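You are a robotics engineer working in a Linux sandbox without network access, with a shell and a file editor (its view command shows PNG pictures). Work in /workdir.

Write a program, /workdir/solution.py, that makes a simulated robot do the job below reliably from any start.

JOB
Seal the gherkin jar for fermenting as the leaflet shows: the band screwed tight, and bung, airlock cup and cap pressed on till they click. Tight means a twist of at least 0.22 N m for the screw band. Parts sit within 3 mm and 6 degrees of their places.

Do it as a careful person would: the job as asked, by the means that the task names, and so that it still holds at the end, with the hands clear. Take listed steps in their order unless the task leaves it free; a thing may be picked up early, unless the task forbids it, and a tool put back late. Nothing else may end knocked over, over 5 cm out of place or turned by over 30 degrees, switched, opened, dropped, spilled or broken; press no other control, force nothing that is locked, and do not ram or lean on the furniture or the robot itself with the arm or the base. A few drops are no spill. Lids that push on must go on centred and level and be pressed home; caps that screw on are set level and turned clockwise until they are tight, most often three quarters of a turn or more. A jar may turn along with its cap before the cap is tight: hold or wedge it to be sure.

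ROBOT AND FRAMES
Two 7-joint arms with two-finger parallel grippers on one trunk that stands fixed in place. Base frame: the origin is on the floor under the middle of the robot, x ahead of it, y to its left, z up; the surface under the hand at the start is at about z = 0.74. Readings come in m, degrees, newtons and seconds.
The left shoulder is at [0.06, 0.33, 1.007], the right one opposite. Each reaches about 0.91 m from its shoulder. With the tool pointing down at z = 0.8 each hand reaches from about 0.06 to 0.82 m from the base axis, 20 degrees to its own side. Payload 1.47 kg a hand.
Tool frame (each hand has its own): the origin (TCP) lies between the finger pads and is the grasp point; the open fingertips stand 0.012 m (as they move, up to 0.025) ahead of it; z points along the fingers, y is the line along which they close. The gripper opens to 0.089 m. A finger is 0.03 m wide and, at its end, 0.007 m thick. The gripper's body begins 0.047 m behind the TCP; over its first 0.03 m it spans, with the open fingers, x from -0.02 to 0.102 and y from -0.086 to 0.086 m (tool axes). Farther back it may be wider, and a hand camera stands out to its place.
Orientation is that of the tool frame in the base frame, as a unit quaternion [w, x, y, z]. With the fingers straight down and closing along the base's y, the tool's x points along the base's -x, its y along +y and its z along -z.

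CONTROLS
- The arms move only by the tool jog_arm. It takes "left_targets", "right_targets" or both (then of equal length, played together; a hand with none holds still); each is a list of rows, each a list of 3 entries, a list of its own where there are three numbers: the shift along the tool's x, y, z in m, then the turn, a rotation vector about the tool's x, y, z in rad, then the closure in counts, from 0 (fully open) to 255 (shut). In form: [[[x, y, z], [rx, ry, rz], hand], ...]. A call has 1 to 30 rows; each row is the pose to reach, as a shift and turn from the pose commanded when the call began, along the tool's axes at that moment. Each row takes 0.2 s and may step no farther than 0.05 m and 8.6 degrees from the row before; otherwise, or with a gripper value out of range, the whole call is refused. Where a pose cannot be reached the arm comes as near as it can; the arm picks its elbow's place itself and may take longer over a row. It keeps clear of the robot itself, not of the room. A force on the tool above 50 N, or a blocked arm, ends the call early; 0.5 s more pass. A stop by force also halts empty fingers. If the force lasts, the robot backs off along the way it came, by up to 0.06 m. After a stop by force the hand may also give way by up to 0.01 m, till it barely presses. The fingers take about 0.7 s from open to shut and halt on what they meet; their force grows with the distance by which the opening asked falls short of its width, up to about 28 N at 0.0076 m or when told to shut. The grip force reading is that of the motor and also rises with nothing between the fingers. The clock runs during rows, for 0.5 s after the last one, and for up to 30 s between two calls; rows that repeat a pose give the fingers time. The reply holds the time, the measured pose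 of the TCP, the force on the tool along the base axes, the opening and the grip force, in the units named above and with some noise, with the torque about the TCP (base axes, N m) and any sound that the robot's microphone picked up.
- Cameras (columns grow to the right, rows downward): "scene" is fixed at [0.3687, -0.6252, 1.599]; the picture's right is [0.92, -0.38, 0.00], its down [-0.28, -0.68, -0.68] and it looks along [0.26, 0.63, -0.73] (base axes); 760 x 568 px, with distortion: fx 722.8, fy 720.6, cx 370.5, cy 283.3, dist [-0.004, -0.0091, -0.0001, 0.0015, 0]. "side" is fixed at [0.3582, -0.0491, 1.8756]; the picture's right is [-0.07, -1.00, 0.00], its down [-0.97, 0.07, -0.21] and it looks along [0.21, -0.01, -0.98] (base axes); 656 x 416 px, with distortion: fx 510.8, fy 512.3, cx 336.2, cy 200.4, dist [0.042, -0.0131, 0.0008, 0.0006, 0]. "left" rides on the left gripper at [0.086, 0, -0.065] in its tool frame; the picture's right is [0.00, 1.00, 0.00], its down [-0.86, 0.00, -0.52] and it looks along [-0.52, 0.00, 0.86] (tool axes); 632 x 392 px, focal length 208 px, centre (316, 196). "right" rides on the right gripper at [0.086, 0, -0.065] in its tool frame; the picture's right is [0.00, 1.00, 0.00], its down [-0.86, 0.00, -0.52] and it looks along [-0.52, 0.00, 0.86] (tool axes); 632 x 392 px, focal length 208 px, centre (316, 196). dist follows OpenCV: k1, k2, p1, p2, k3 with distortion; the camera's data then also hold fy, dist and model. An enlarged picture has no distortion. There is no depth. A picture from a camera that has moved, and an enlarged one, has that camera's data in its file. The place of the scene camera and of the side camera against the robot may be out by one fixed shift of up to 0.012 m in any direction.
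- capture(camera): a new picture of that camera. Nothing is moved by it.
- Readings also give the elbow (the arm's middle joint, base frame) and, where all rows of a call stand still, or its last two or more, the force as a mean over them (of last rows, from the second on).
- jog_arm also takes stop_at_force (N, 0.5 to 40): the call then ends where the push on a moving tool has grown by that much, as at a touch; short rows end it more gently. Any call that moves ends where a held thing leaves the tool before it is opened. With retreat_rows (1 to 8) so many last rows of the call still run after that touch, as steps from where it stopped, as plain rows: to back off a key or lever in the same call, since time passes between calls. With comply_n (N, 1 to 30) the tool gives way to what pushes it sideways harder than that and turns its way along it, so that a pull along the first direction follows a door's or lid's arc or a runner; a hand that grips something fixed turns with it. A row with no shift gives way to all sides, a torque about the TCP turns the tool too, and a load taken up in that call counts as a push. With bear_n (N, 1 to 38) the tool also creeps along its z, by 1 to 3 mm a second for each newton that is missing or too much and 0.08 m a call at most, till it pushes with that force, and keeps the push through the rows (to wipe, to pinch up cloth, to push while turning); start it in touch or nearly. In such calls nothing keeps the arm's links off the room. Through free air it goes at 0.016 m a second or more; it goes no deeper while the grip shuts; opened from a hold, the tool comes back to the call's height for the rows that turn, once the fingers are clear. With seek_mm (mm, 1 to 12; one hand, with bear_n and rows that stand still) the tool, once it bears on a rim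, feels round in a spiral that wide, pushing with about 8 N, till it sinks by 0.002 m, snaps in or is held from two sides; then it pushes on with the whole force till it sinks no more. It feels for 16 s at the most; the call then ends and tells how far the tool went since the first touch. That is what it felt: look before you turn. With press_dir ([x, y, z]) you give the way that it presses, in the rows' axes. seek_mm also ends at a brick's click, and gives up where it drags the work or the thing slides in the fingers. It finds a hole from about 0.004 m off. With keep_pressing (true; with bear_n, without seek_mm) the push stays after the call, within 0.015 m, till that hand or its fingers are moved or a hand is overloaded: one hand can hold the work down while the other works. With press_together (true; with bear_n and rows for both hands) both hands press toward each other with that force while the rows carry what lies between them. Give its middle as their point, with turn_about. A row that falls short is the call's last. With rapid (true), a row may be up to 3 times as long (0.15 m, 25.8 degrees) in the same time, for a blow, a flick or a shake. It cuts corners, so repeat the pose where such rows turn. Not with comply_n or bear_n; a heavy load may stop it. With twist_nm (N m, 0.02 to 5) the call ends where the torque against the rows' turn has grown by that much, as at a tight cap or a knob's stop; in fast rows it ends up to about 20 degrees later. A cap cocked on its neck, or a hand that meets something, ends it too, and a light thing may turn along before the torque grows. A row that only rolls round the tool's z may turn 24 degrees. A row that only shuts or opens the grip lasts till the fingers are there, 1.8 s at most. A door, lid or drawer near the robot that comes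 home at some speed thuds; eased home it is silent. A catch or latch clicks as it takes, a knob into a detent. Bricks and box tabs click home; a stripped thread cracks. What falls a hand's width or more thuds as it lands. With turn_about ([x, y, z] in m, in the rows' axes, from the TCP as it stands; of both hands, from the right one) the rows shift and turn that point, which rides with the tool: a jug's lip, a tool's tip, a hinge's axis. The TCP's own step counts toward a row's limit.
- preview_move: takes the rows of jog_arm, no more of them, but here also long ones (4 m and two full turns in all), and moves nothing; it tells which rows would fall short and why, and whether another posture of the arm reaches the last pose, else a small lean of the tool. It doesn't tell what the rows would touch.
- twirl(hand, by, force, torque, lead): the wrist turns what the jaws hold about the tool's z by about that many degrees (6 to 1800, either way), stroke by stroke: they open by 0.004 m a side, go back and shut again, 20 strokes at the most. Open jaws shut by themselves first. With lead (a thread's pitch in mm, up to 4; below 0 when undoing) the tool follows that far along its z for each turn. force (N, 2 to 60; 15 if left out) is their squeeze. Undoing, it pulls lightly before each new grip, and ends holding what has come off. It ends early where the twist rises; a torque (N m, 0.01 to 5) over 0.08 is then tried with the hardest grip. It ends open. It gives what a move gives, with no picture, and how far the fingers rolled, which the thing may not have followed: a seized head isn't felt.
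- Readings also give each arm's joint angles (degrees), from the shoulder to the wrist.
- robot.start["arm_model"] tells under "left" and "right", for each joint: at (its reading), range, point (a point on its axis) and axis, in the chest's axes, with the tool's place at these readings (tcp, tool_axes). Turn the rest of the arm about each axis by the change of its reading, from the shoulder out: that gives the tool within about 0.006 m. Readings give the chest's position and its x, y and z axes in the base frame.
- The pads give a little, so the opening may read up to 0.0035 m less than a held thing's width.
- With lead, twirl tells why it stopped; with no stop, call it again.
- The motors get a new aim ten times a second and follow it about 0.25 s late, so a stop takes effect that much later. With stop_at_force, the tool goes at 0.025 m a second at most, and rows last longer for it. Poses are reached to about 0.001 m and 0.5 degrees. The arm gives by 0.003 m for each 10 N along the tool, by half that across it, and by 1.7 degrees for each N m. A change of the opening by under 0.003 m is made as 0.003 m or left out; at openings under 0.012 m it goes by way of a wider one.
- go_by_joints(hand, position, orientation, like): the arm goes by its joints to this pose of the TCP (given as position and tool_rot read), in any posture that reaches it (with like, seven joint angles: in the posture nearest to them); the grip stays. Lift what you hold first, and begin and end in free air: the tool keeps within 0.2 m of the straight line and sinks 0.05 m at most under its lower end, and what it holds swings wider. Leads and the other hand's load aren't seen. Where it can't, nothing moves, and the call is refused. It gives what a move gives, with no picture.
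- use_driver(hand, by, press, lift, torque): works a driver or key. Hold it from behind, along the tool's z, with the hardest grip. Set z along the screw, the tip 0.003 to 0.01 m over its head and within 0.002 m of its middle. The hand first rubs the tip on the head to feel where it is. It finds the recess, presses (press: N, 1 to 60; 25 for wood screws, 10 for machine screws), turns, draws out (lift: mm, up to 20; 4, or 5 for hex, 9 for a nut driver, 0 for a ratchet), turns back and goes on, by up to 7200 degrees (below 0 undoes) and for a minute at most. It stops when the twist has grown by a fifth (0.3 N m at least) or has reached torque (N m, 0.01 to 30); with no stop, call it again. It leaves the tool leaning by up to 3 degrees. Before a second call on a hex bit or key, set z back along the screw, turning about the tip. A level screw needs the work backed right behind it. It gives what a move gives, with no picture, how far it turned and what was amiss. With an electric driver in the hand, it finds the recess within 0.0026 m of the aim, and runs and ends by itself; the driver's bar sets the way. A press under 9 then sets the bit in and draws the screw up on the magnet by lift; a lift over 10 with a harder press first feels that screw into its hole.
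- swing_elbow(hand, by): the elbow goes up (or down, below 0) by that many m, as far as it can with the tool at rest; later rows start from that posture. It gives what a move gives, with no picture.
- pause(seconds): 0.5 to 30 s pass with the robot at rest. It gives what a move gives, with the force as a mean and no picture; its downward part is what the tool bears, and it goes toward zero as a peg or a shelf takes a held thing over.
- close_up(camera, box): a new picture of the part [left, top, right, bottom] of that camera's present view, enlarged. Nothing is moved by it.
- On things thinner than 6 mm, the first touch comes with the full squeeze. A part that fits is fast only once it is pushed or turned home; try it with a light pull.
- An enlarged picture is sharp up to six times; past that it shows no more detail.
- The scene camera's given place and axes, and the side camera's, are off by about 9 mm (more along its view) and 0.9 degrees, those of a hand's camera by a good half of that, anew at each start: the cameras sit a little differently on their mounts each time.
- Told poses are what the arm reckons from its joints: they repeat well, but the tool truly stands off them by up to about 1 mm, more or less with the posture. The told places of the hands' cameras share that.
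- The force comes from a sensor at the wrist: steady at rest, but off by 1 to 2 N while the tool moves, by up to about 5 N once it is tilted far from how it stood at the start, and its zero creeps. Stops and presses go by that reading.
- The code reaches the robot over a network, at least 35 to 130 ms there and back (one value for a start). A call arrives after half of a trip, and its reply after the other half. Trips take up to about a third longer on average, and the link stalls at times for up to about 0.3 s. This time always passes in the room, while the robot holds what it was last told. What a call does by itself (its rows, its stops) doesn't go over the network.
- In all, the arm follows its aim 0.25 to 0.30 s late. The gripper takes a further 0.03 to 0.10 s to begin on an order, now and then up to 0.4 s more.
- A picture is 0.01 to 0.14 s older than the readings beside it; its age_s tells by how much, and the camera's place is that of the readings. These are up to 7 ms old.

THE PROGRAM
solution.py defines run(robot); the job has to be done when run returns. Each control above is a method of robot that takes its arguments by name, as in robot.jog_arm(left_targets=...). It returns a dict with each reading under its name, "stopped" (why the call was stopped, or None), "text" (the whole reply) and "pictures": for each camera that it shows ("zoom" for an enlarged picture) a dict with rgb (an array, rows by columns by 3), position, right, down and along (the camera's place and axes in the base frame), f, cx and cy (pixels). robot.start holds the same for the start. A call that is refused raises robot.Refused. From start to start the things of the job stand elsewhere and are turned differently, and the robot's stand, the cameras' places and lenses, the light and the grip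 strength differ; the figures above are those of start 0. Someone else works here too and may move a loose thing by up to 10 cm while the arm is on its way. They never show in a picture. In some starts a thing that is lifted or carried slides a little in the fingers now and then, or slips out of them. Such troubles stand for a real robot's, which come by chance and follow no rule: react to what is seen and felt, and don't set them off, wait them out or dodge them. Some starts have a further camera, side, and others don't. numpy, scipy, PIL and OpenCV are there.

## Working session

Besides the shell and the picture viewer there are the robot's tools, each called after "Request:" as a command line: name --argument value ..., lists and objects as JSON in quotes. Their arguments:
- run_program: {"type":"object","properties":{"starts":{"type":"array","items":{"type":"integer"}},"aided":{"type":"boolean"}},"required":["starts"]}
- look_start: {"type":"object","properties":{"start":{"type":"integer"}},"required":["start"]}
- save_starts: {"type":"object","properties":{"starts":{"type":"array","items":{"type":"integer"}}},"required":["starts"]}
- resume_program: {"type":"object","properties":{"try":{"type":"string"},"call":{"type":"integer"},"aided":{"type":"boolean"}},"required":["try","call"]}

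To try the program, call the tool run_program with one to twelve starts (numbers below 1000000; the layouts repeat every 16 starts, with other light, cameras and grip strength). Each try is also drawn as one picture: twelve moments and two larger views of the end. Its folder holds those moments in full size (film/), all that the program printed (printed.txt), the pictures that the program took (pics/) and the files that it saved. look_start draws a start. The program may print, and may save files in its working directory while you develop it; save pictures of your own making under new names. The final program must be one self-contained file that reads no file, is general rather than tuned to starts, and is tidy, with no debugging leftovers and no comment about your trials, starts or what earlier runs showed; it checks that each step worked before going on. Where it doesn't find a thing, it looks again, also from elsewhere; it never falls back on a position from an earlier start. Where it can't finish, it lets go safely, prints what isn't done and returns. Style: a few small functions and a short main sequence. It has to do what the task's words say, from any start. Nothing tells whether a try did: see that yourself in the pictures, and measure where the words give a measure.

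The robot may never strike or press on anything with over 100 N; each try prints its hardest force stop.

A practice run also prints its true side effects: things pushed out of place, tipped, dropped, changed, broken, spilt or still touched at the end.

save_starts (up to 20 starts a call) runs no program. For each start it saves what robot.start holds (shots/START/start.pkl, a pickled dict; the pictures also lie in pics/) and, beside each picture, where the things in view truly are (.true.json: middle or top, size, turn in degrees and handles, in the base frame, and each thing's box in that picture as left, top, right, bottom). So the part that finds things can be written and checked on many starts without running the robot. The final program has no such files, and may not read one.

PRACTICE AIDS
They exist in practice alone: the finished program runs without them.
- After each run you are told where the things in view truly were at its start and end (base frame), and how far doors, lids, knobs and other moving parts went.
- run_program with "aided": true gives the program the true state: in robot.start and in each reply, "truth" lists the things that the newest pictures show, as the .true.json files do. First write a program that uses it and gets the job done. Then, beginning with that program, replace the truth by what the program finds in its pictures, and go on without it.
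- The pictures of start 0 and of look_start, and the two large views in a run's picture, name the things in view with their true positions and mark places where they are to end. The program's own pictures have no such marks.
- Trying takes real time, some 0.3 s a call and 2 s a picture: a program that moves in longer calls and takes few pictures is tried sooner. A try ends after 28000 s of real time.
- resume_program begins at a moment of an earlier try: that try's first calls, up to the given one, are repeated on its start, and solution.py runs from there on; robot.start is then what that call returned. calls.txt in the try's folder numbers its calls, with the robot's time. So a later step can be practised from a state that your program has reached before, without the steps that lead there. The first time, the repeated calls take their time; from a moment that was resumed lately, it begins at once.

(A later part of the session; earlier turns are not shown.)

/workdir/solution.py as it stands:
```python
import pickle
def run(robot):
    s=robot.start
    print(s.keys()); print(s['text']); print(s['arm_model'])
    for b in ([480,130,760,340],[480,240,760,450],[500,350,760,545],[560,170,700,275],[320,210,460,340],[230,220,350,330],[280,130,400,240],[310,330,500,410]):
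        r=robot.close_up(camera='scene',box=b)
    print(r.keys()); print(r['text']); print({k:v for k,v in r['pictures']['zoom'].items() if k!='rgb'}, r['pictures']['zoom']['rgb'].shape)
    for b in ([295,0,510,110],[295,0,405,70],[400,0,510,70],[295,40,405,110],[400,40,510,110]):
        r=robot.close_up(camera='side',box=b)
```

View /workdir/pics/all_scene0.png

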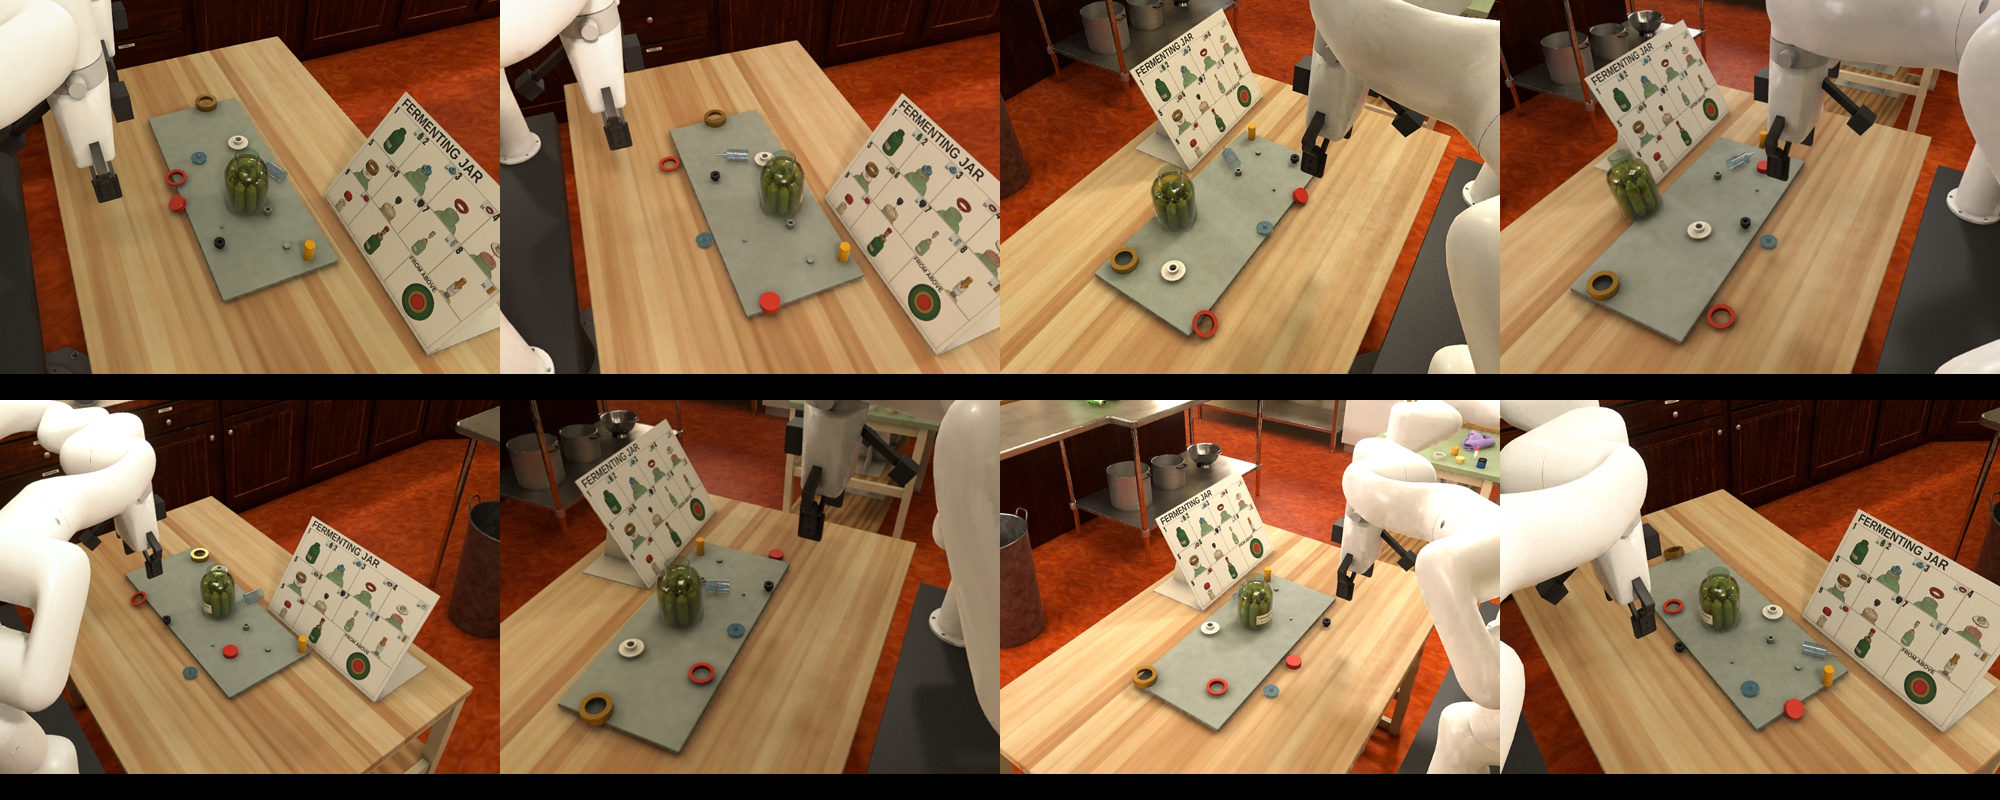

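View /workdir/pics/all_scene1.png

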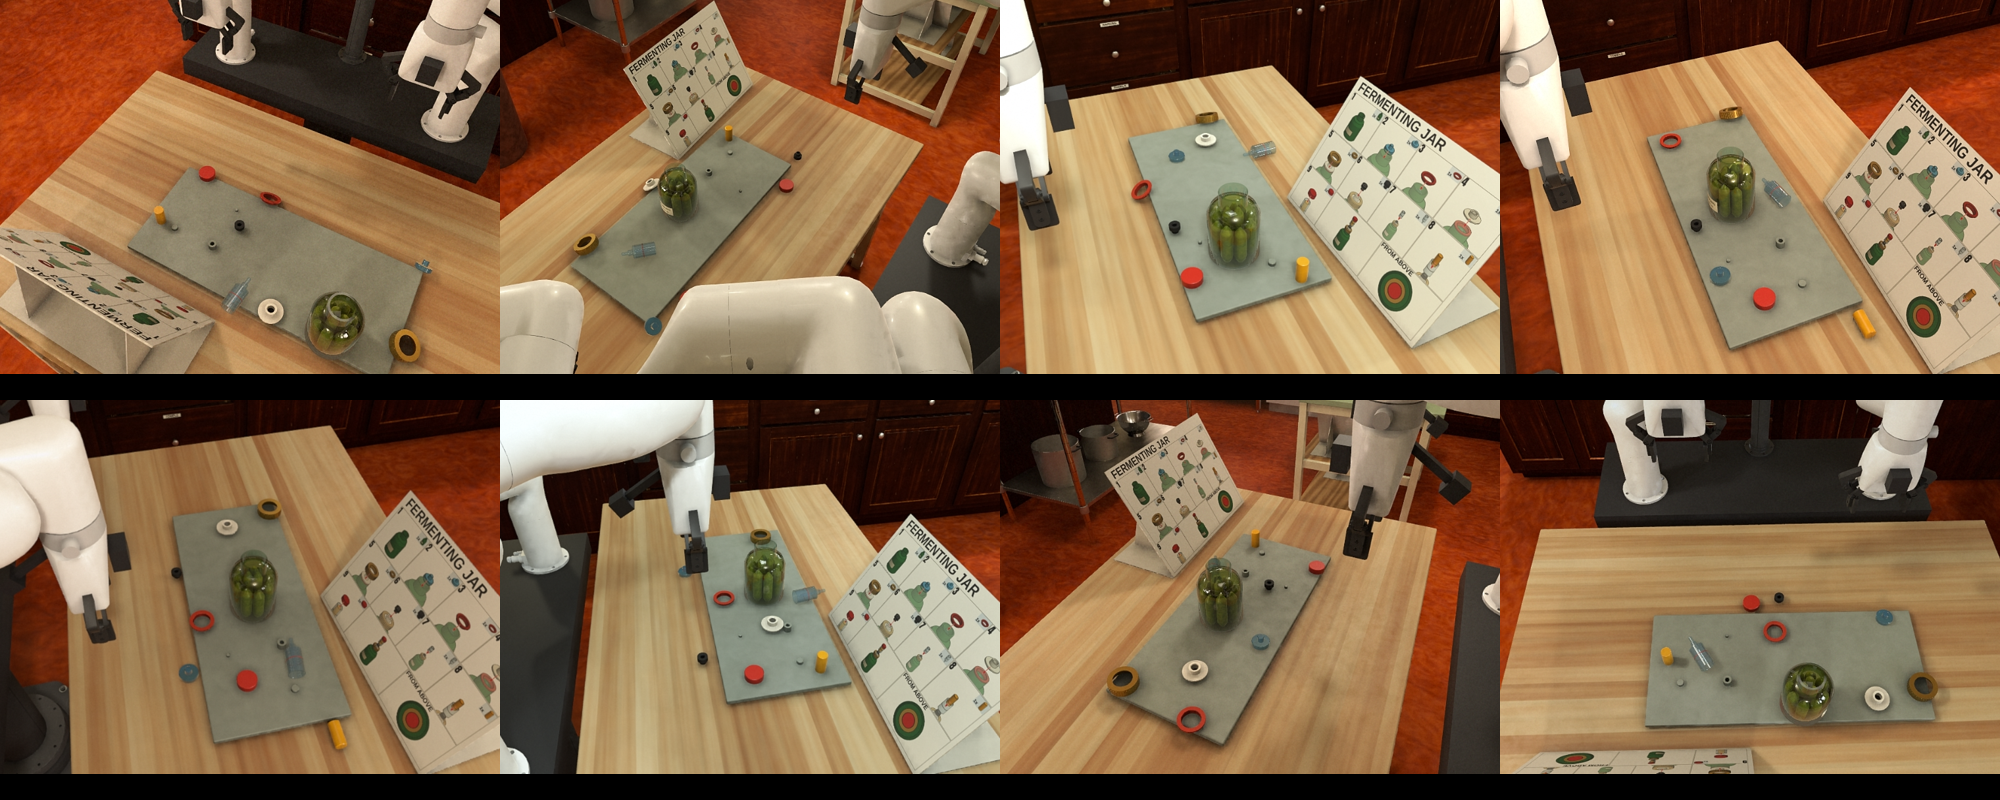

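```bash
mkdir -p /workdir/dev && cd /workdir && cat > dev/base0.py <<'E'
import numpy as np, cv2, pickle, time
from scipy.spatial.transform import Rotation as Rot
np.set_printoptions(precision=4,suppress=True,linewidth=160)
UP=np.array([0,0,1.])
SH={'left':np.array([.06,.33,1.007]),'right':np.array([.06,-.33,1.007])}
def unit(v): v=np.asarray(v,float); return v/np.linalg.norm(v)
def rot(v): return Rot.from_rotvec(v).as_matrix()
def rvec(R): return Rot.from_matrix(R).as_rotvec()
def tool(yaw,pitch=0,roll=0):
    return rot([0,0,np.radians(yaw)])@np.diag([1.,-1,-1])@rot([0,np.radians(pitch),0])@rot([0,0,np.radians(roll)])
def split(R):
    c=np.cross(-UP,R[:,2]); n=np.linalg.norm(c)
    sw=c/n*np.arctan2(n,-R[2,2]) if n>1e-9 else np.zeros(3)
    x=rot(-sw)@R[:,0]
    return sw,np.arctan2(x[1],x[0])
LOG=[]
class Arm:
    def __init__(s,robot,side):
        s.robot=robot;s.side=side;s.read(robot.start if side+'_position' in robot.start else robot.pause(seconds=.5));s.cp,s.cR=s.p.copy(),s.R.copy();s.grip=0
    def read(s,r):
        s.r=r;q=r[s.side+'_tool_rot'];s.p=np.array(r[s.side+'_position']);s.R=Rot.from_quat([*q[1:],q[0]]).as_matrix()
        s.F=np.array(r[s.side+'_wrist_force']);s.T=np.array(r[s.side+'_ft_torque']);s.gap=r[s.side+'_finger_gap'];s.q=np.array(r[s.side+'_joint angles']);s.gf=r[s.side+'_gripper_force']
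    def jog(s,poses,**kw):
        rows=[[(s.cR.T@(p-s.cp)).tolist(),rvec(s.cR.T@R).tolist(),s.grip] for p,R in poses]
        r=s.robot.jog_arm(**{s.side+'_targets':rows},**kw);s.read(r)
        if r['stopped'] or 'bear_n' in kw or 'comply_n' in kw: s.cp,s.cR=s.p.copy(),s.R.copy()
        else: s.cp,s.cR=poses[-1][0].copy(),poses[-1][1].copy()
        return r
    def yaw(s,p,R):
        sw,y=split(R);d=p-SH[s.side];az=np.arctan2(d[1],d[0])+(-.15 if s.side=='left' else .15)
        return sw,az+(y-az+np.pi)%(2*np.pi)-np.pi
    def move(s,p,R=None,step=.035,**kw):
        p=np.array(p,float);R=s.cR if R is None else R
        s0,y0=s.yaw(s.cp,s.cR);s1,y1=s.yaw(p,R);p0=s.cp
        n=int(max(1,np.ceil(np.linalg.norm(p-p0)/step),np.ceil((np.linalg.norm(s1-s0)+abs(y1-y0))/.14)))
        P=[(p0+(p-p0)*t,rot(s0+(s1-s0)*t)@tool(np.degrees(y0+(y1-y0)*t))) for t in np.arange(1,n+1)/n]
        for i in range(0,n,20):
            r=s.jog(P[i:i+20],**kw)
            if r['stopped']: print('STOPPED',r['stopped']);break
        return r
    def hand(s,c,n=1,**kw):
        s.grip=c;return s.jog([(s.cp,s.cR)]*n,**kw)
    def say(s,tag=''):
        print(tag,s.side,'p',s.p,'err',(s.p-s.cp)*1000,np.degrees(rvec(s.R@s.cR.T)).round(2),'F',s.F,'T',s.T,'gap',s.gap,s.gf,'q',s.q,'t',s.r['t'],[k+':'+str(s.r[k]) for k in s.r if not k.startswith(('left_','right_','chest','text','pictures','truth','t','arm_model')) and s.r[k]])
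    def snap(s,tag='',box=None,cam=None):
        cam=cam or s.side
        r=s.robot.capture(camera=cam) if box is None else s.robot.close_up(camera=cam,box=[float(b) for b in box])
        pic=list(r['pictures'].values())[0];LOG.append(dict(tag=tag,side=s.side,cam=cam,p=s.p,R=s.R,q=s.q,gap=s.gap,pic=pic,truth=r.get('truth'),r={k:v for k,v in s.r.items() if k!='pictures'}));return pic
    def zoom(s,P,k,tag=''):
        v=s.R.T@(np.array(P)-s.p)-[.086,0,-.065];d=v@[-.5168,0,.8561]
        u,w=316+207.7*v[1]/d,196+207.7*(v@[-.8561,0,-.5168])/d
        u=np.clip(u,316/k,632-316/k);w=np.clip(w,196/k,392-196/k)
        return s.snap(tag,[u-316/k,w-196/k,u+316/k,w+196/k])
def proj(pic,P):
    v=np.asarray(P)-pic['position'];d=v@pic['along']
    return np.stack([pic['cx']+pic['f']*(v@pic['right'])/d,pic['cy']+pic['f']*(v@pic['down'])/d],-1)
def truth(r): return {t['name']:t for t in (r['truth']['things'] if isinstance(r['truth'],dict) else r['truth'])}
def run(robot):
    try: main(robot,Arm(robot,'left'),Arm(robot,'right'))
    finally: pickle.dump(LOG,open('log.pkl','wb'))
E
cat > dev/e1.py <<'E'
def main(robot,L,R):
    print(str(robot.start['truth'])[:500])
    t=time.time();r=L.move([.40,.25,1.05],tool(-10));print(time.time()-t,r['text'],r['pictures'].keys());L.say()
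    R.move([.40,-.25,1.05],tool(10));R.say()
    print(robot.preview_move(left_targets=[[[.5,0,.2],[0,0,0],0]])['text'])
    print(robot.preview_move(left_targets=[[[.2,0,.2],[0,0,0],0]]))
    # fingertip length against opening
    for c in (0,50,100,150,200,230,255):
        L.hand(c);L.move([.38,.25,.775]);L.say('free %d'%c)
        L.snap('fing%d'%c,[160,200,472,392])
        r=L.move([.38,.25,.745],step=.0015,stop_at_force=3);L.say('touch %d'%c)
        L.read(robot.pause(seconds=.5));L.say('rest')
        L.move([.38,.25,.78],tool(-10))
    print(r['text'])
    L.hand(0)
    # the hand seen by the other hand
    L.move([.42,.15,1.0],tool(0));R.move([.42,-.12,1.0],tool(90,80));R.say()
    R.snap('hand_side');R.zoom(L.p+[0,0,.03],2.5,'hand_side')
    L.move([.42,.15,1.0],tool(90));R.snap('hand_back');R.zoom(L.p+[0,0,.03],2.5,'hand_back')
    for c in (100,170,255):
        L.hand(c);R.read(L.r);R.zoom(L.p+[0,0,.03],3,'hand_back%d'%c)
    L.snap('scene',cam='scene');L.snap('side',cam='side')
E
cat dev/base0.py dev/e1.py > solution.py
```

```text
(no output)
```

Request:
run_program --starts '[5]' --aided true

```text
start 5: the program ran to its end; ended at 70 s after 64 calls; force stops 0; side effects: none; picture: runs/003_start5/film.png
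truly, at the start (base frame, m): gherkin jar middle [0.632, -0.08, 0.829], turned 38.0 degrees; pickle weight middle [0.5, -0.087, 0.765], turned 16.0 degrees; rubber jar seal middle [0.509, 0.051, 0.759], turned 80.0 degrees; holed jar lid middle [0.673, 0.054, 0.764], turned -111.0 degrees; airlock bell middle [0.713, -0.317, 0.777], turned 164.0 degrees; screw band middle [0.641, 0.209, 0.763], turned -113.0 degrees; rubber bung middle [0.492, -0.253, 0.764], turned -12.0 degrees; airlock cup middle [0.611, -0.189, 0.771], turned 21.0 degrees; airlock cap middle [0.534, -0.408, 0.747], turned -18.0 degrees; pickling board middle [0.604, -0.078, 0.755], turned -88.0 degrees
truly, at the end (base frame, m): gherkin jar middle [0.632, -0.08, 0.829], turned 38.0 degrees; pickle weight middle [0.5, -0.087, 0.765], turned 16.0 degrees; rubber jar seal middle [0.509, 0.051, 0.759], turned 80.0 degrees; holed jar lid middle [0.673, 0.054, 0.764], turned -111.0 degrees; airlock bell middle [0.713, -0.317, 0.777], turned 164.0 degrees; screw band middle [0.641, 0.209, 0.763], turned -113.0 degrees; rubber bung middle [0.492, -0.253, 0.764], turned -12.0 degrees; airlock cup middle [0.611, -0.189, 0.771], turned 21.0 degrees; airlock cap middle [0.534, -0.408, 0.747], turned -18.0 degrees; pickling board middle [0.604, -0.078, 0.755], turned -88.0 degrees
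 err [ 0.2 -0.1  0.1] [0. 0. 0.] F [0.2 0.1 0.1] T [-0.01  0.03  0.01] gap 0.0081 0.1 q [  3.6   0.   10.6 157.8   0.1  22.2   3.9] t 48.0 []
free 255 left p [0.3807 0.2504 0.775 ] err [0.7 0.4 0. ] [0.   0.   0.24] F [0.2 0.1 0. ] T [0.   0.03 0.01] gap 0.0 23.1 q [  3.6  -2.   10.5 157.6   1.   24.4   3.5] t 50.7 ["left joints allow a turn about the tool's z of:[180.0, -170.0]"]
STOPPED stopped in row 9 (left hand): the force on the tool changed by as much as was asked; the commanded pose now lies on the row's line, as far along as the tool got
touch 255 left p [0.3809 0.2502 0.765 ] err [0. 0. 0.] [0. 0. 0.] F [-0.1 -0.2  0.5] T [0.04 0.02 0.01] gap 0.0 22.9 q [  3.5   0.3  10.5 157.7   0.   22.1   4.3] t 53.2 ["stopped:stopped in row 9 (left hand): the force on the tool changed by as much as was asked; the commanded pose now lies on the row's line, as far along as the tool got", "left joints allow a turn about the tool's z of:[180.0, -170.0]", "stopped in row 9 (left hand):the force on the tool changed by as much as was asked; the commanded pose now lies on the row's line, as far along as the tool got"]
rest left p [0.3809 0.2502 0.765 ] err [0. 0. 0.] [0. 0. 0.] F [ 0.1 -0.3  0.3] T [0.06 0.02 0.01] gap 0.0 22.0 q [  3.5   0.3  10.5 157.6   0.   22.1   4.3] t 54.2 []
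t: 53.2
left_position: [0.3809, 0.2502, 0.765]
left_tool_rot: [0.0, 0.996, -0.085, 0.0]
left_wrist_force: [-0.1, -0.2, 0.5]
left_ft_torque: [0.04, 0.02, 0.01]
left_finger_gap: 0.0
left_gripper_force: 22.9
left_joint angles: [3.5, 0.3, 10.5, 157.7, 0.0, 22.1, 4.3]
left_elbow: [0.112, 0.317, 1.3]
right_position: [0.4151, -0.2949, 1.0538]
right_tool_rot: [0.0, 0.546, 0.838, 0.001]
right_wrist_force: [0.0, 0.0, 0.0]
right_ft_torque: [0.0, 0.01, 0.0]
right_finger_gap: 0.0888
right_gripper_force: 0.0
right_joint angles: [-133.8, -104.5, 24.6, 114.4, 71.4, 154.9, 175.5]
right_elbow: [0.28, -0.1319, 0.9801]
left joints allow a turn about the tool's z of: [180.0, -170.0]
chest position: [-0.0001, -0.0002, 1.007]
chest axes: [[1.0, 0.0, 0.0], [0.0, 1.0, 0.0], [0.0, 0.0, 1.0]]
stopped in row 9 (left hand): the force on the tool changed by as much as was asked; the commanded pose now lies on the row's line, as far along as the tool got
 right p [ 0.2838 -0.3065  1.0044] err [-136.2 -186.5    4.4] [ -0.16  -0.19 103.78] F [-0.3  0.6  0.2] T [ 0.08 -0.04  0.07] gap 0.0888 0.1 q [-103.1  -95.9   81.2  110.3    6.9  134.2   85.6] t 63.1 ["right joints allow a turn about the tool's z of:[110.0, -350.0]"]
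```

```bash
cd /workdir; ls runs/003_start5; cut -c1-330 runs/003_start5/printed.txt | head -28; grep -E "^(free|rest)" runs/003_start5/printed.txt | cut -c1-170; head -5 runs/003_start5/calls.txt | cut -c1-200
```

```text
calls.txt
film
film.png
log.pkl
pics
printed.txt
solution.py
[{'name': 'gherkin jar', 'centre': [0.632, -0.08, 0.829], 'size': [0.098, 0.098, 0.15], 'yaw': 38.0, 'tilt': 0, 'foot_top_z': [0.754, 0.904]}, {'name': 'pickle weight', 'centre': [0.5, -0.087, 0.765], 'size': [0.039, 0.039, 0.023], 'yaw': 16.0, 'tilt': 0, 'foot_top_z': [0.754, 0.777]}, {'name': 'rubber jar seal', 'centre': [0.50
3.6872305870056152 t: 5.6
left_position: [0.3999, 0.2501, 1.0499]
left_tool_rot: [0.0, 0.996, -0.087, -0.003]
left_wrist_force: [0.1, -0.1, -0.1]
left_ft_torque: [0.02, 0.01, 0.0]
left_finger_gap: 0.0888
left_gripper_force: 0.2
left_joint angles: [4.0, -25.3, 7.5, 127.4, 3.3, 78.0, 0.1]
left_elbow: [-0.0189, 0.3291, 1.2939]
right_position: [0.4244, -0.3238, 1.056]
right_tool_rot: [-0.001, 0.0, 1.0, 0.001]
right_wrist_force: [-0.2, 0.1, -0.1]
right_ft_torque: [-0.02, -0.03, -0.01]
right_finger_gap: 0.0888
right_gripper_force: 0.0
right_joint angles: [-64.4, -38.4, 47.9, 122.6, 27.5, 86.0, 154.5]
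right_elbow: [0.0282, -0.1739, 1.2581]
left joints allow a turn about the tool's z of: [250.0, -250.0]
chest position: [-0.0001, -0.0002, 1.007]
chest axes: [[1.0, 0.0, 0.0], [0.0, 1.0, 0.0], [0.0, 0.0, 1.0]] dict_keys([])
 left p [0.3999 0.2501 1.0499] err [-0.1  0.1 -0.1] [0.03 0.34 0.02] F [ 0.1 -0.1 -0.1] T [0.02 0.01 0.  ] gap 0.0888 0.2 q [  4.  -25.3   7.5 127.4   3.3  78.    0.1] t 5.6 ["left joints allow a turn about the tool's z of:[250.0, -250.0]"]
 right p [ 0.4151 -0.295   1.0538] err [ 15.1 -45.    3.8] [  0.13   0.01 103.83] F [0.  0.1 0.1] T [ 0.    0.   -0.01] gap 0.0888 0.0 q [-133.8 -104.5   24.5  114.4   71.4  155.   175.4] t 8.7 ["right hand out of reach, approached as far as the arm can:row 1 (row 1: the arm would meet the robot's body; short by 0.004 m and 8.0 
left hand would fall short: row 1 (row 1: the arm is stretched; short by 0.152 m and 0.0 degrees; no clear posture reaches the last pose from here)
{'stopped': None, 'text': 'every row is in reach', 'every row is in reach': '', 'truth': [{'name': 'gherkin jar', 'centre': [0.632, -0.08, 0.829], 'size': [0.098, 0.098, 0.15], 'yaw': 38.0, 'tilt': 0, 'foot_top_z': [0.754, 0.904]}, {'name': 'pickle weight', 'centre': [0.5, -0.087, 0.765], 'size': [0.039, 0.039, 0.023], 'yaw': 16
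free 0 left p [0.3799 0.25   0.7746] err [-0.1  0.  -0.4] [ 0.01  0.11 -0.1 ] F [ 0.2 -0.1  0. ] T [0.02 0.03 0.01] gap 0.0888 0.2 q [  3.8  -2.   10.4 157.6   1.   24.5   3.2] t 11.9 ["left joints allow a turn about the tool's z of:[180.0, -170.0]"]
STOPPED stopped in row 18 (left hand): the force on the tool changed by as much as was asked; the commanded pose now lies on the row's line, as far along as the tool got
touch 0 left p [0.3806 0.2497 0.7529] err [0. 0. 0.] [0. 0. 0.] F [0.  0.2 0.2] T [-0.03 -0.01  0.01] gap 0.0888 0.1 q [  3.7   3.   10.  157.6  -1.5  19.5   5. ] t 16.0 ["stopped:stopped in row 18 (left hand): the force on the tool changed by as much as was asked; the commanded pose now lies on the row's line, as far along as t
free 0 left p [0.3799 0.25   0.7746] err [-0.1  0.  -0.4] [ 0.01  0.11 -0.1 ] F [ 0.2 -0.1  0. ] T [0.02 0.03 0.01] gap 0.0888 0.2 q [  3.8  -2.   10.4 157.6   1.   24.5 
rest left p [0.3806 0.2496 0.7529] err [ 0.  -0.1  0. ] [ 0.01  0.11 -0.  ] F [0.  0.3 0.1] T [-0.04  0.    0.01] gap 0.0888 0.0 q [  3.7   3.   10.1 157.6  -1.4  19.5   
free 50 left p [0.3796 0.2501 0.7747] err [-0.4  0.1 -0.3] [ 0.   0.  -0.1] F [ 0.  -0.1 -0.2] T [0.02 0.01 0.01] gap 0.0721 0.0 q [  3.7  -2.1  10.5 157.7   1.   24.4   
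rest left p [0.3798 0.2503 0.7589] err [0. 0. 0.] [0.   0.   0.11] F [ 0.  -0.2  0.4] T [0.03 0.02 0.01] gap 0.0721 0.1 q [  3.5   1.5  10.3 157.8  -0.7  20.7   4.3] t 23
free 100 left p [0.3801 0.2496 0.7746] err [ 0.1 -0.4 -0.4] [0.   0.   0.37] F [ 0.2 -0.2 -0.1] T [0.04 0.03 0.01] gap 0.054 0.1 q [  3.7  -2.   10.6 157.6   0.9  24.3   
rest left p [0.3802 0.2494 0.7629] err [0.1 0.  0.1] [0. 0. 0.] F [0.1 0.3 0. ] T [-0.04  0.01  0.  ] gap 0.054 0.0 q [  3.6   0.6  10.5 157.8  -0.2  21.6   4.6] t 30.3 [
free 150 left p [0.3797 0.25   0.7747] err [-0.3  0.  -0.3] [ 0.01  0.11 -0.21] F [ 0.1 -0.1  0.1] T [0.01 0.01 0.  ] gap 0.0367 0.1 q [  3.7  -2.1  10.5 157.7   1.   24.
rest left p [0.3798 0.2499 0.7648] err [ 0.2 -0.1  0.1] [0. 0. 0.] F [ 0.2 -0.1 -0.1] T [0.02 0.02 0.01] gap 0.0367 0.1 q [  3.6   0.1  10.5 157.8   0.   22.2   3.8] t 36
free 200 left p [0.3801 0.2505 0.7755] err [0.1 0.5 0.5] [0.   0.   0.24] F [ 0.6  0.1 -0.4] T [-0.01  0.09  0.  ] gap 0.0189 0.0 q [  3.6  -2.2  10.5 157.7   1.1  24.5  
rest left p [0.3805 0.2508 0.7658] err [0.1 0.  0. ] [0. 0. 0.] F [-0.1  0.   0.2] T [0.01 0.   0.01] gap 0.0189 0.2 q [  3.5   0.   10.4 157.7   0.1  22.3   4.1] t 42.2 
free 230 left p [0.3798 0.2494 0.7748] err [-0.2 -0.6 -0.2] [ 0.    0.   -0.21] F [0.2 0.  0. ] T [0.01 0.03 0.01] gap 0.0081 0.0 q [  3.7  -2.1  10.6 157.7   1.   24.4  
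rest left p [0.3798 0.2493 0.7656] err [ 0.2 -0.1  0.1] [0. 0. 0.] F [0.2 0.1 0.1] T [-0.01  0.03  0.01] gap 0.0081 0.1 q [  3.6   0.   10.6 157.8   0.1  22.2   3.9] t 48
free 255 left p [0.3807 0.2504 0.775 ] err [0.7 0.4 0. ] [0.   0.   0.24] F [0.2 0.1 0. ] T [0.   0.03 0.01] gap 0.0 23.1 q [  3.6  -2.   10.5 157.6   1.   24.4   3.5] t 
rest left p [0.3809 0.2502 0.765 ] err [0. 0. 0.] [0. 0. 0.] F [ 0.1 -0.3  0.3] T [0.06 0.02 0.01] gap 0.0 22.0 q [  3.5   0.3  10.5 157.6   0.   22.1   4.3] t 54.2 []
1 4.6 s jog_arm
2 5.6 s jog_arm
3 7.9 s jog_arm
4 8.7 s jog_arm
5 8.8 s preview_move
```

View /workdir/runs/003_start5/film.png

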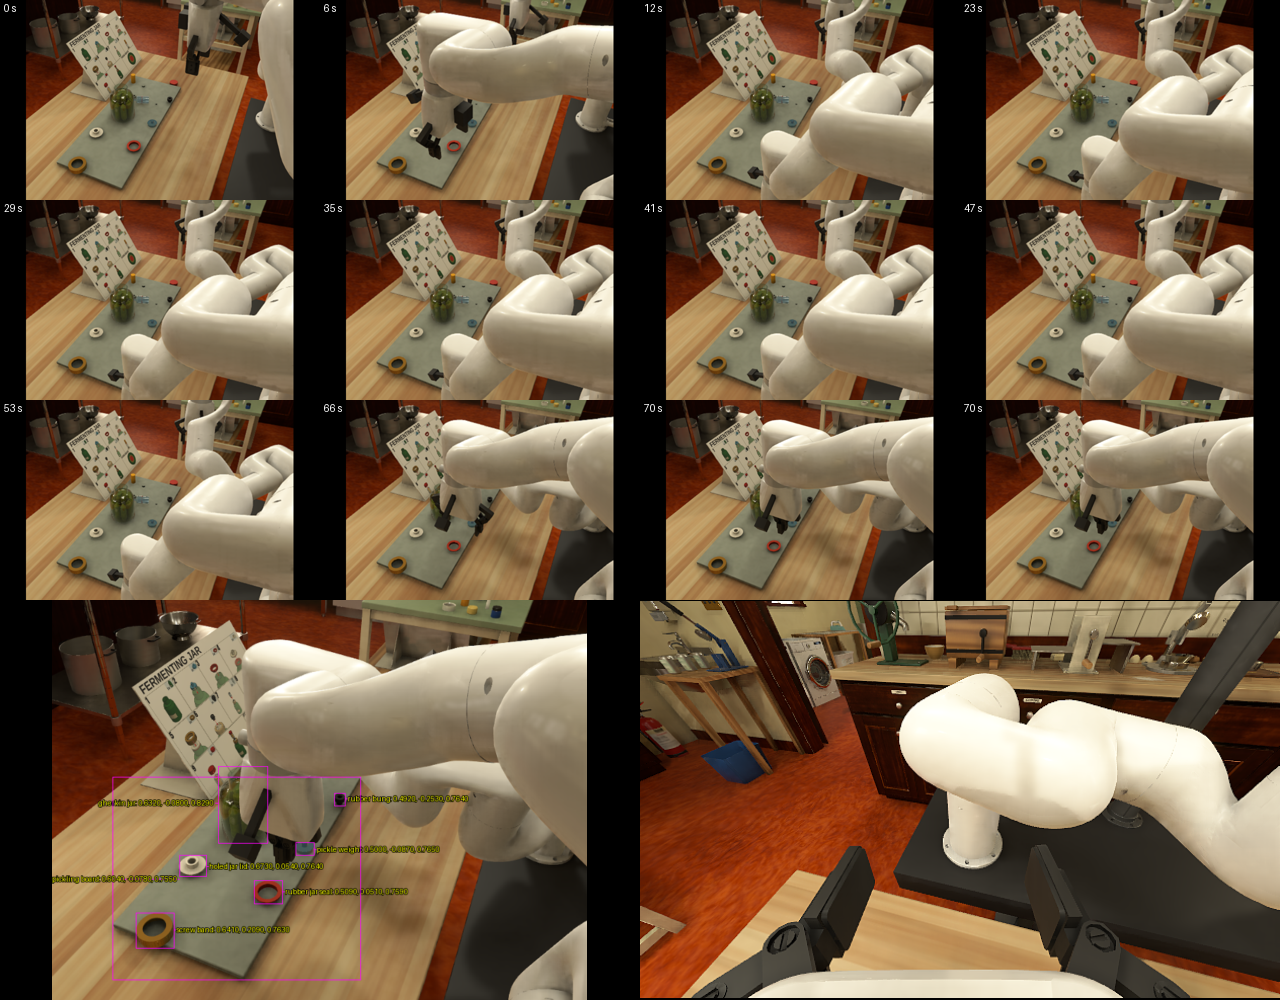

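```bash
cd /workdir; python - <<'E'
import pickle
for s in range(16):
    st=pickle.load(open(f'shots/{s}/start.pkl','rb'));print(s,st['left_joint angles'],st['right_joint angles'])
E
python - <<'E'
import re
s=open('/workdir/dev/base0.py').read()
s=s.replace('''[k+':'+str(s.r[k]) for k in s.r if not k.startswith(('left_','right_','chest','text','pictures','truth','t','arm_model')) and s.r[k]])''','''[l for l in s.r['text'].split('\\n') if not l.startswith(('left_','right_','chest','t:')) and 'joints allow' not in l])''')
s=s.replace("    def hand(s,c","""    def joints(s,p,R,like=None):
        q=Rot.from_matrix(R).as_quat();kw={} if like is None else dict(like=list(like))
        s.read(s.robot.go_by_joints(hand=s.side,position=list(map(float,p)),orientation=[q[3],*q[:3]],**kw));s.cp,s.cR=np.array(p,float),R
    def home(s):
        s.joints([.36,.33 if s.side=='left' else -.33,1.08],tool(0),[0,-25,0,125,0,80,0])
    def hand(s,c""")
open('/workdir/dev/base0.py','w').write(s)
E
cat > dev/e2.py <<'E'
def view(A,P,yaw,pitch,dist):
    R=tool(yaw,pitch);al=R@unit([-.35,0,.94]);return np.array(P)-al*dist-R@[.086,0,-.065],R
def main(robot,L,R):
    T=truth(robot.start)
    R.home();R.say();L.home();L.say()
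    L.move([.42,.15,1.0],tool(0));R.move([.42,-.12,1.0],tool(90,90));R.say()
    R.snap('hand_side');R.zoom(L.p+[0,0,.06],2,'hand_side')
    L.move([.42,.15,1.0],tool(90));R.read(L.r);R.zoom(L.p+[0,0,.06],2,'hand_back')
    for c in (130,255):
        L.hand(c);R.read(L.r);R.zoom(L.p+[0,0,.03],3,'hand_back%d'%c)
    L.hand(0)
    L.move([.36,.33,1.08],tool(0));R.move([.36,-.33,1.08],tool(0));L.say();R.say()
    for A,names in ((L,['screw band','holed jar lid','rubber jar seal','gherkin jar']),(R,['pickle weight','rubber bung','airlock cap','airlock bell','airlock cup','gherkin jar'])):
        for n in names:
            P=np.array(T[n]['centre']);sz=max(T[n]['size'])
            if n=='gherkin jar':P[2]=.89;sz=.08
            d=P-SH[A.side];az=np.degrees(np.arctan2(d[1],d[0]))
            for yaw,pitch in ((az,20),(az+90,-10),(az-90,-10),(az-160,-25)):
                dist=.27 if n!='gherkin jar' else .18
                p,Rr=view(A,P,yaw,pitch,dist)
                while p[2]<.95: dist+=.01;p,Rr=view(A,P,yaw,pitch,dist)
                r=A.move(p,Rr)
                if np.linalg.norm(A.p-p)>.002: A.say(n);A.cp,A.cR=A.p.copy(),A.R.copy()
                A.zoom(P,min(6,392/(1.6*sz/dist*208)),n)
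                if n in('screw band','rubber jar seal','pickle weight','airlock cap'):A.zoom(P,2,'cal')
        A.move([.36,.33 if A is L else -.33,1.08],tool(0));A.say()
E
cat dev/base0.py dev/e2.py > solution.py
```

```text
0 [66.4, -21.2, -36.4, 115.1, -12.5, 82.5, -146.4] [60.2, -21.9, -21.0, 110.2, -7.8, 90.4, -139.5]
1 [50.3, -15.8, -12.3, 101.9, -3.3, 93.6, -141.8] [66.1, -33.6, -25.3, 112.0, -13.9, 98.7, -137.5]
2 [63.4, -31.6, -23.8, 111.4, -12.3, 97.8, -138.9] [58.7, -25.4, -21.0, 119.2, -8.9, 84.7, -139.5]
3 [42.6, -20.0, -7.1, 118.3, -2.4, 81.5, -143.8] [83.0, -28.2, -49.1, 119.6, -21.3, 80.5, -138.7]
4 [37.0, -15.9, -12.2, 116.5, -3.4, 79.0, -154.2] [56.6, -17.0, -17.4, 103.1, -5.0, 93.1, -140.4]
5 [41.4, -12.6, 6.9, 98.8, 1.4, 93.6, -131.8] [-64.4, -38.4, 47.9, 122.6, 27.5, 86.0, 154.5]
6 [61.4, -30.4, -23.6, 121.7, -11.7, 86.6, -138.6] [81.5, -30.0, -47.4, 118.7, -21.8, 83.2, -138.9]
7 [82.1, -18.9, -48.3, 113.6, -14.3, 79.6, -142.0] [64.9, -28.3, -25.5, 117.9, -11.7, 88.0, -137.4]
8 [35.2, -28.0, -16.3, 125.7, -7.7, 81.4, -158.1] [81.5, -30.0, -47.2, 118.5, -21.7, 83.5, -138.9]
9 [-63.2, -16.7, 26.6, 109.2, 7.4, 85.9, 141.9] [75.8, -46.6, -37.6, 114.9, -27.1, 103.4, -138.9]
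10 [28.0, -2.1, 15.0, 88.8, 0.5, 93.2, -137.0] [-65.6, -39.9, 42.3, 119.4, 25.6, 92.1, 150.3]
11 [-25.1, 8.1, -16.9, 87.9, 2.4, 84.4, 137.9] [65.1, -30.0, -25.0, 112.5, -12.3, 95.0, -138.0]
12 [37.7, -14.1, -0.2, 116.7, -0.1, 77.4, -142.5] [60.7, -33.6, -43.3, 121.8, -22.4, 84.5, -155.1]
13 [51.8, -18.3, -13.9, 107.5, -4.4, 90.3, -141.5] [95.0, -36.5, -55.5, 108.9, -29.4, 93.4, -136.3]
14 [49.5, -15.1, -11.0, 106.9, -2.9, 87.9, -141.0] [80.7, -30.6, -45.8, 115.6, -21.3, 86.9, -139.5]
15 [39.0, -17.4, -14.7, 118.9, -4.4, 77.9, -154.1] [63.4, -33.5, -24.6, 118.6, -13.2, 92.4, -137.9]
```

Request:
run_program --starts '[5]' --aided true

```text
start 5: the program ran to its end; ended at 220 s after 134 calls; force stops 0; side effects: none; picture: runs/004_start5/film.png
truly, at the start (base frame, m): gherkin jar middle [0.632, -0.08, 0.829], turned 38.0 degrees; pickle weight middle [0.5, -0.087, 0.765], turned 16.0 degrees; rubber jar seal middle [0.509, 0.051, 0.759], turned 80.0 degrees; holed jar lid middle [0.673, 0.054, 0.764], turned -111.0 degrees; airlock bell middle [0.713, -0.317, 0.777], turned 164.0 degrees; screw band middle [0.641, 0.209, 0.763], turned -113.0 degrees; rubber bung middle [0.492, -0.253, 0.764], turned -12.0 degrees; airlock cup middle [0.611, -0.189, 0.771], turned 21.0 degrees; airlock cap middle [0.534, -0.408, 0.747], turned -18.0 degrees; pickling board middle [0.604, -0.078, 0.755], turned -88.0 degrees
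truly, at the end (base frame, m): gherkin jar middle [0.632, -0.08, 0.829], turned 38.0 degrees; pickle weight middle [0.5, -0.087, 0.765], turned 16.0 degrees; rubber jar seal middle [0.509, 0.051, 0.759], turned 80.0 degrees; holed jar lid middle [0.673, 0.054, 0.764], turned -111.0 degrees; airlock bell middle [0.713, -0.317, 0.777], turned 164.0 degrees; screw band middle [0.641, 0.209, 0.763], turned -113.0 degrees; rubber bung middle [0.492, -0.253, 0.764], turned -12.0 degrees; airlock cup middle [0.611, -0.189, 0.771], turned 21.0 degrees; airlock cap middle [0.534, -0.408, 0.747], turned -18.0 degrees
 right p [ 0.3601 -0.3301  1.0797] err [ 0.1 -0.1 -0.3] [-0.23 -0.23 -0.11] F [-0.2  0.1  0.2] T [-0.01 -0.03 -0.01] gap 0.0888 0.1 q [ -0.7 -34.9   0.6 129.6   0.2  85.   -0.2] t 3.8 []
 left p [0.3603 0.33   1.0802] err [0.3 0.  0.2] [-0.23  0.   -0.11] F [ 0.1  0.  -0.1] T [0.01 0.01 0.  ] gap 0.0888 0.2 q [ -0.3 -34.6   0.1 129.3   0.3  85.3  -0.4] t 7.1 []
 right p [ 0.4202 -0.1204  1.    ] err [ 0.2 -0.4  0. ] [-0.17 -0.17 -0.06] F [-0.5 -0.2  0.3] T [ 0.06 -0.03 -0.12] gap 0.0888 0.1 q [  37.9    1.7  -44.8  143.7   84.9   94.7 -145.4] t 14.8 []
 left p [0.3594 0.33   1.0803] err [-0.6  0.   0.3] [ 0.11 -0.11 -0.11] F [-0.1  0.1  0.1] T [-0.01 -0.01  0.  ] gap 0.0888 0.0 q [  6.6 -35.   -4.6 129.5  -2.7  85.4   2.9] t 24.7 []
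 right p [ 0.3597 -0.3301  1.0803] err [-0.3 -0.1  0.3] [ 0.    0.   -0.11] F [0.1 0.4 0.1] T [-0.05  0.01  0.  ] gap 0.0888 0.1 q [  0.9 -34.8  -0.7 129.4  -0.3  85.3   0.4] t 30.5 []
gherkin jar left p [ 0.6217 -0.0784  0.993 ] err [-7.4838  5.529  -3.1382] [ -1.41  -4.62 -11.51] F [-0.2  0.  -0.3] T [ 0.   -0.01  0.  ] gap 0.0888 0.0 q [ 27.5  60.5  25.8  22.9 -13.9  95.6  80.9] t 91.5 ['left hand out of reach, approached as far as the arm can: row 14 (row 14: the arm is stretched; short by 0.006 m and 6.0 degrees)']
gherkin jar left p [ 0.6198 -0.0743  0.9919] err [-15.0162   1.771   -4.2382] [-11.34   2.06 133.17] F [-0.1 -0.2  0.2] T [ 0.02 -0.02  0.  ] gap 0.0888 0.1 q [30.2 61.6 18.4 19.5 -9.8 97.9 44.8] t 94.6 ['left hand out of reach, approached as far as the arm can: row 2 (row 2: the arm is stretched; short by 0.002 m and 4.0 degrees)']
 left p [0.3597 0.3296 1.0799] err [-0.3 -0.4 -0.1] [-0.11 -0.11  0.11] F [ 0.5  0.1 -0.2] T [-0.01  0.06 -0.01] gap 0.0888 0.1 q [-43.7 -42.   28.9 128.6  19.   89.6 -21.4] t 108.5 []
 right p [ 0.3599 -0.3304  1.08  ] err [-0.1 -0.4  0. ] [0.11 0.11 0.  ] F [0.2 0.1 0.1] T [-0.01  0.03 -0.01] gap 0.0888 0.1 q [ 116.9   50.7 -141.8  127.2   28.8   96.1  -33.4] t 220.4 []
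```

```bash
cd /workdir; cat > dev/mont.py <<'E'
import pickle,numpy as np,cv2
def load(run): return pickle.load(open(f'/workdir/runs/{run}/log.pkl','rb'))
def mont(ims,name,cols=4,w=None,labels=None):
    h=max(i.shape[0] for i in ims);W=max(i.shape[1] for i in ims)
    k=1 if w is None else w/W
    h=int(round(h*k));W=int(round(W*k));rows=(len(ims)+cols-1)//cols
    out=np.zeros((rows*h,cols*W,3),np.uint8)
    for n,i in enumerate(ims):
        i=cv2.resize(i,(min(W,int(round(i.shape[1]*k))),min(h,int(round(i.shape[0]*k)))),interpolation=cv2.INTER_AREA).copy()
        if labels: cv2.putText(i,str(labels[n]),(2,12),0,.42,(255,255,0),1,cv2.LINE_AA)
        out[n//cols*h:n//cols*h+i.shape[0],n%cols*W:n%cols*W+i.shape[1]]=i
    cv2.imwrite(f'/workdir/pics/{name}.png',out[...,::-1])
E
python - <<'E'
import sys;sys.path.insert(0,'dev')
from mont import *
L=load('004_start5')
mont([l['pic']['rgb'] for l in L if l['tag'].startswith('hand')][1:],'hand',2)
S=[l for l in L if not l['tag'].startswith(('hand','cal'))]
mont([l['pic']['rgb'][:,120:512] for l in S],'parts',8,250)
for l in S[::2]: print(l['tag'],l['q'])
E
```

```text
screw band [ 12.    1.3  -0.3 124.9   0.   33.8  -0.2]
screw band [  7.8  27.1  15.7  83.6 -17.6  73.  -74.4]
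holed jar lid [  9.3  16.1  16.3 106.5  -7.4  38.3   4.8]
holed jar lid [ 21.7  49.9  22.3  47.4 -26.5  87.5 -75.8]
rubber jar seal [-10.2 -14.7  41.1 136.9  16.9  35.4 -12.6]
rubber jar seal [-13.9  27.3  65.6 100.9 -35.6  74.1 -59.9]
gherkin jar [ -4.5  28.   49.   94.4 -29.   49.   17.7]
gherkin jar [30.2 61.6 18.4 19.5 -9.8 97.9 44.8]
pickle weight [ 15.4 -16.3  13.3 142.4   7.   33.9  -5. ]
pickle weight [ 17.4   8.4   2.4 108.4  10.4  65.2  76.3]
rubber bung [ 29.3 -31.3 -19.2 153.4 -17.   37.4  12.6]
rubber bung [ 27.1  -3.8 -27.1 122.6   9.3  62.9  75.4]
airlock cap [ 38.3 -29.5 -45.9 144.8 -34.2  40.5  25.1]
airlock cap [ 54.1  35.  -89.7 110.2  44.8  79.7  50. ]
airlock bell [ 67.7  42.6 -82.4 107.   56.6  55.5 -35. ]
airlock bell [ 24.4  58.6 -70.6  56.   62.4  98.   62.7]
airlock cup [102.3  43.3 -99.4 125.6  59.2  54.6 -40.2]
airlock cup [ 59.9  55.  -86.1  87.3  62.6  94.9  50.3]
gherkin jar [ 96.5  56.8 -98.6 110.3  69.1  70.5 -41.6]
gherkin jar [ 59.8  60.2 -87.3  65.1  70.4 104.7  61.4]
```

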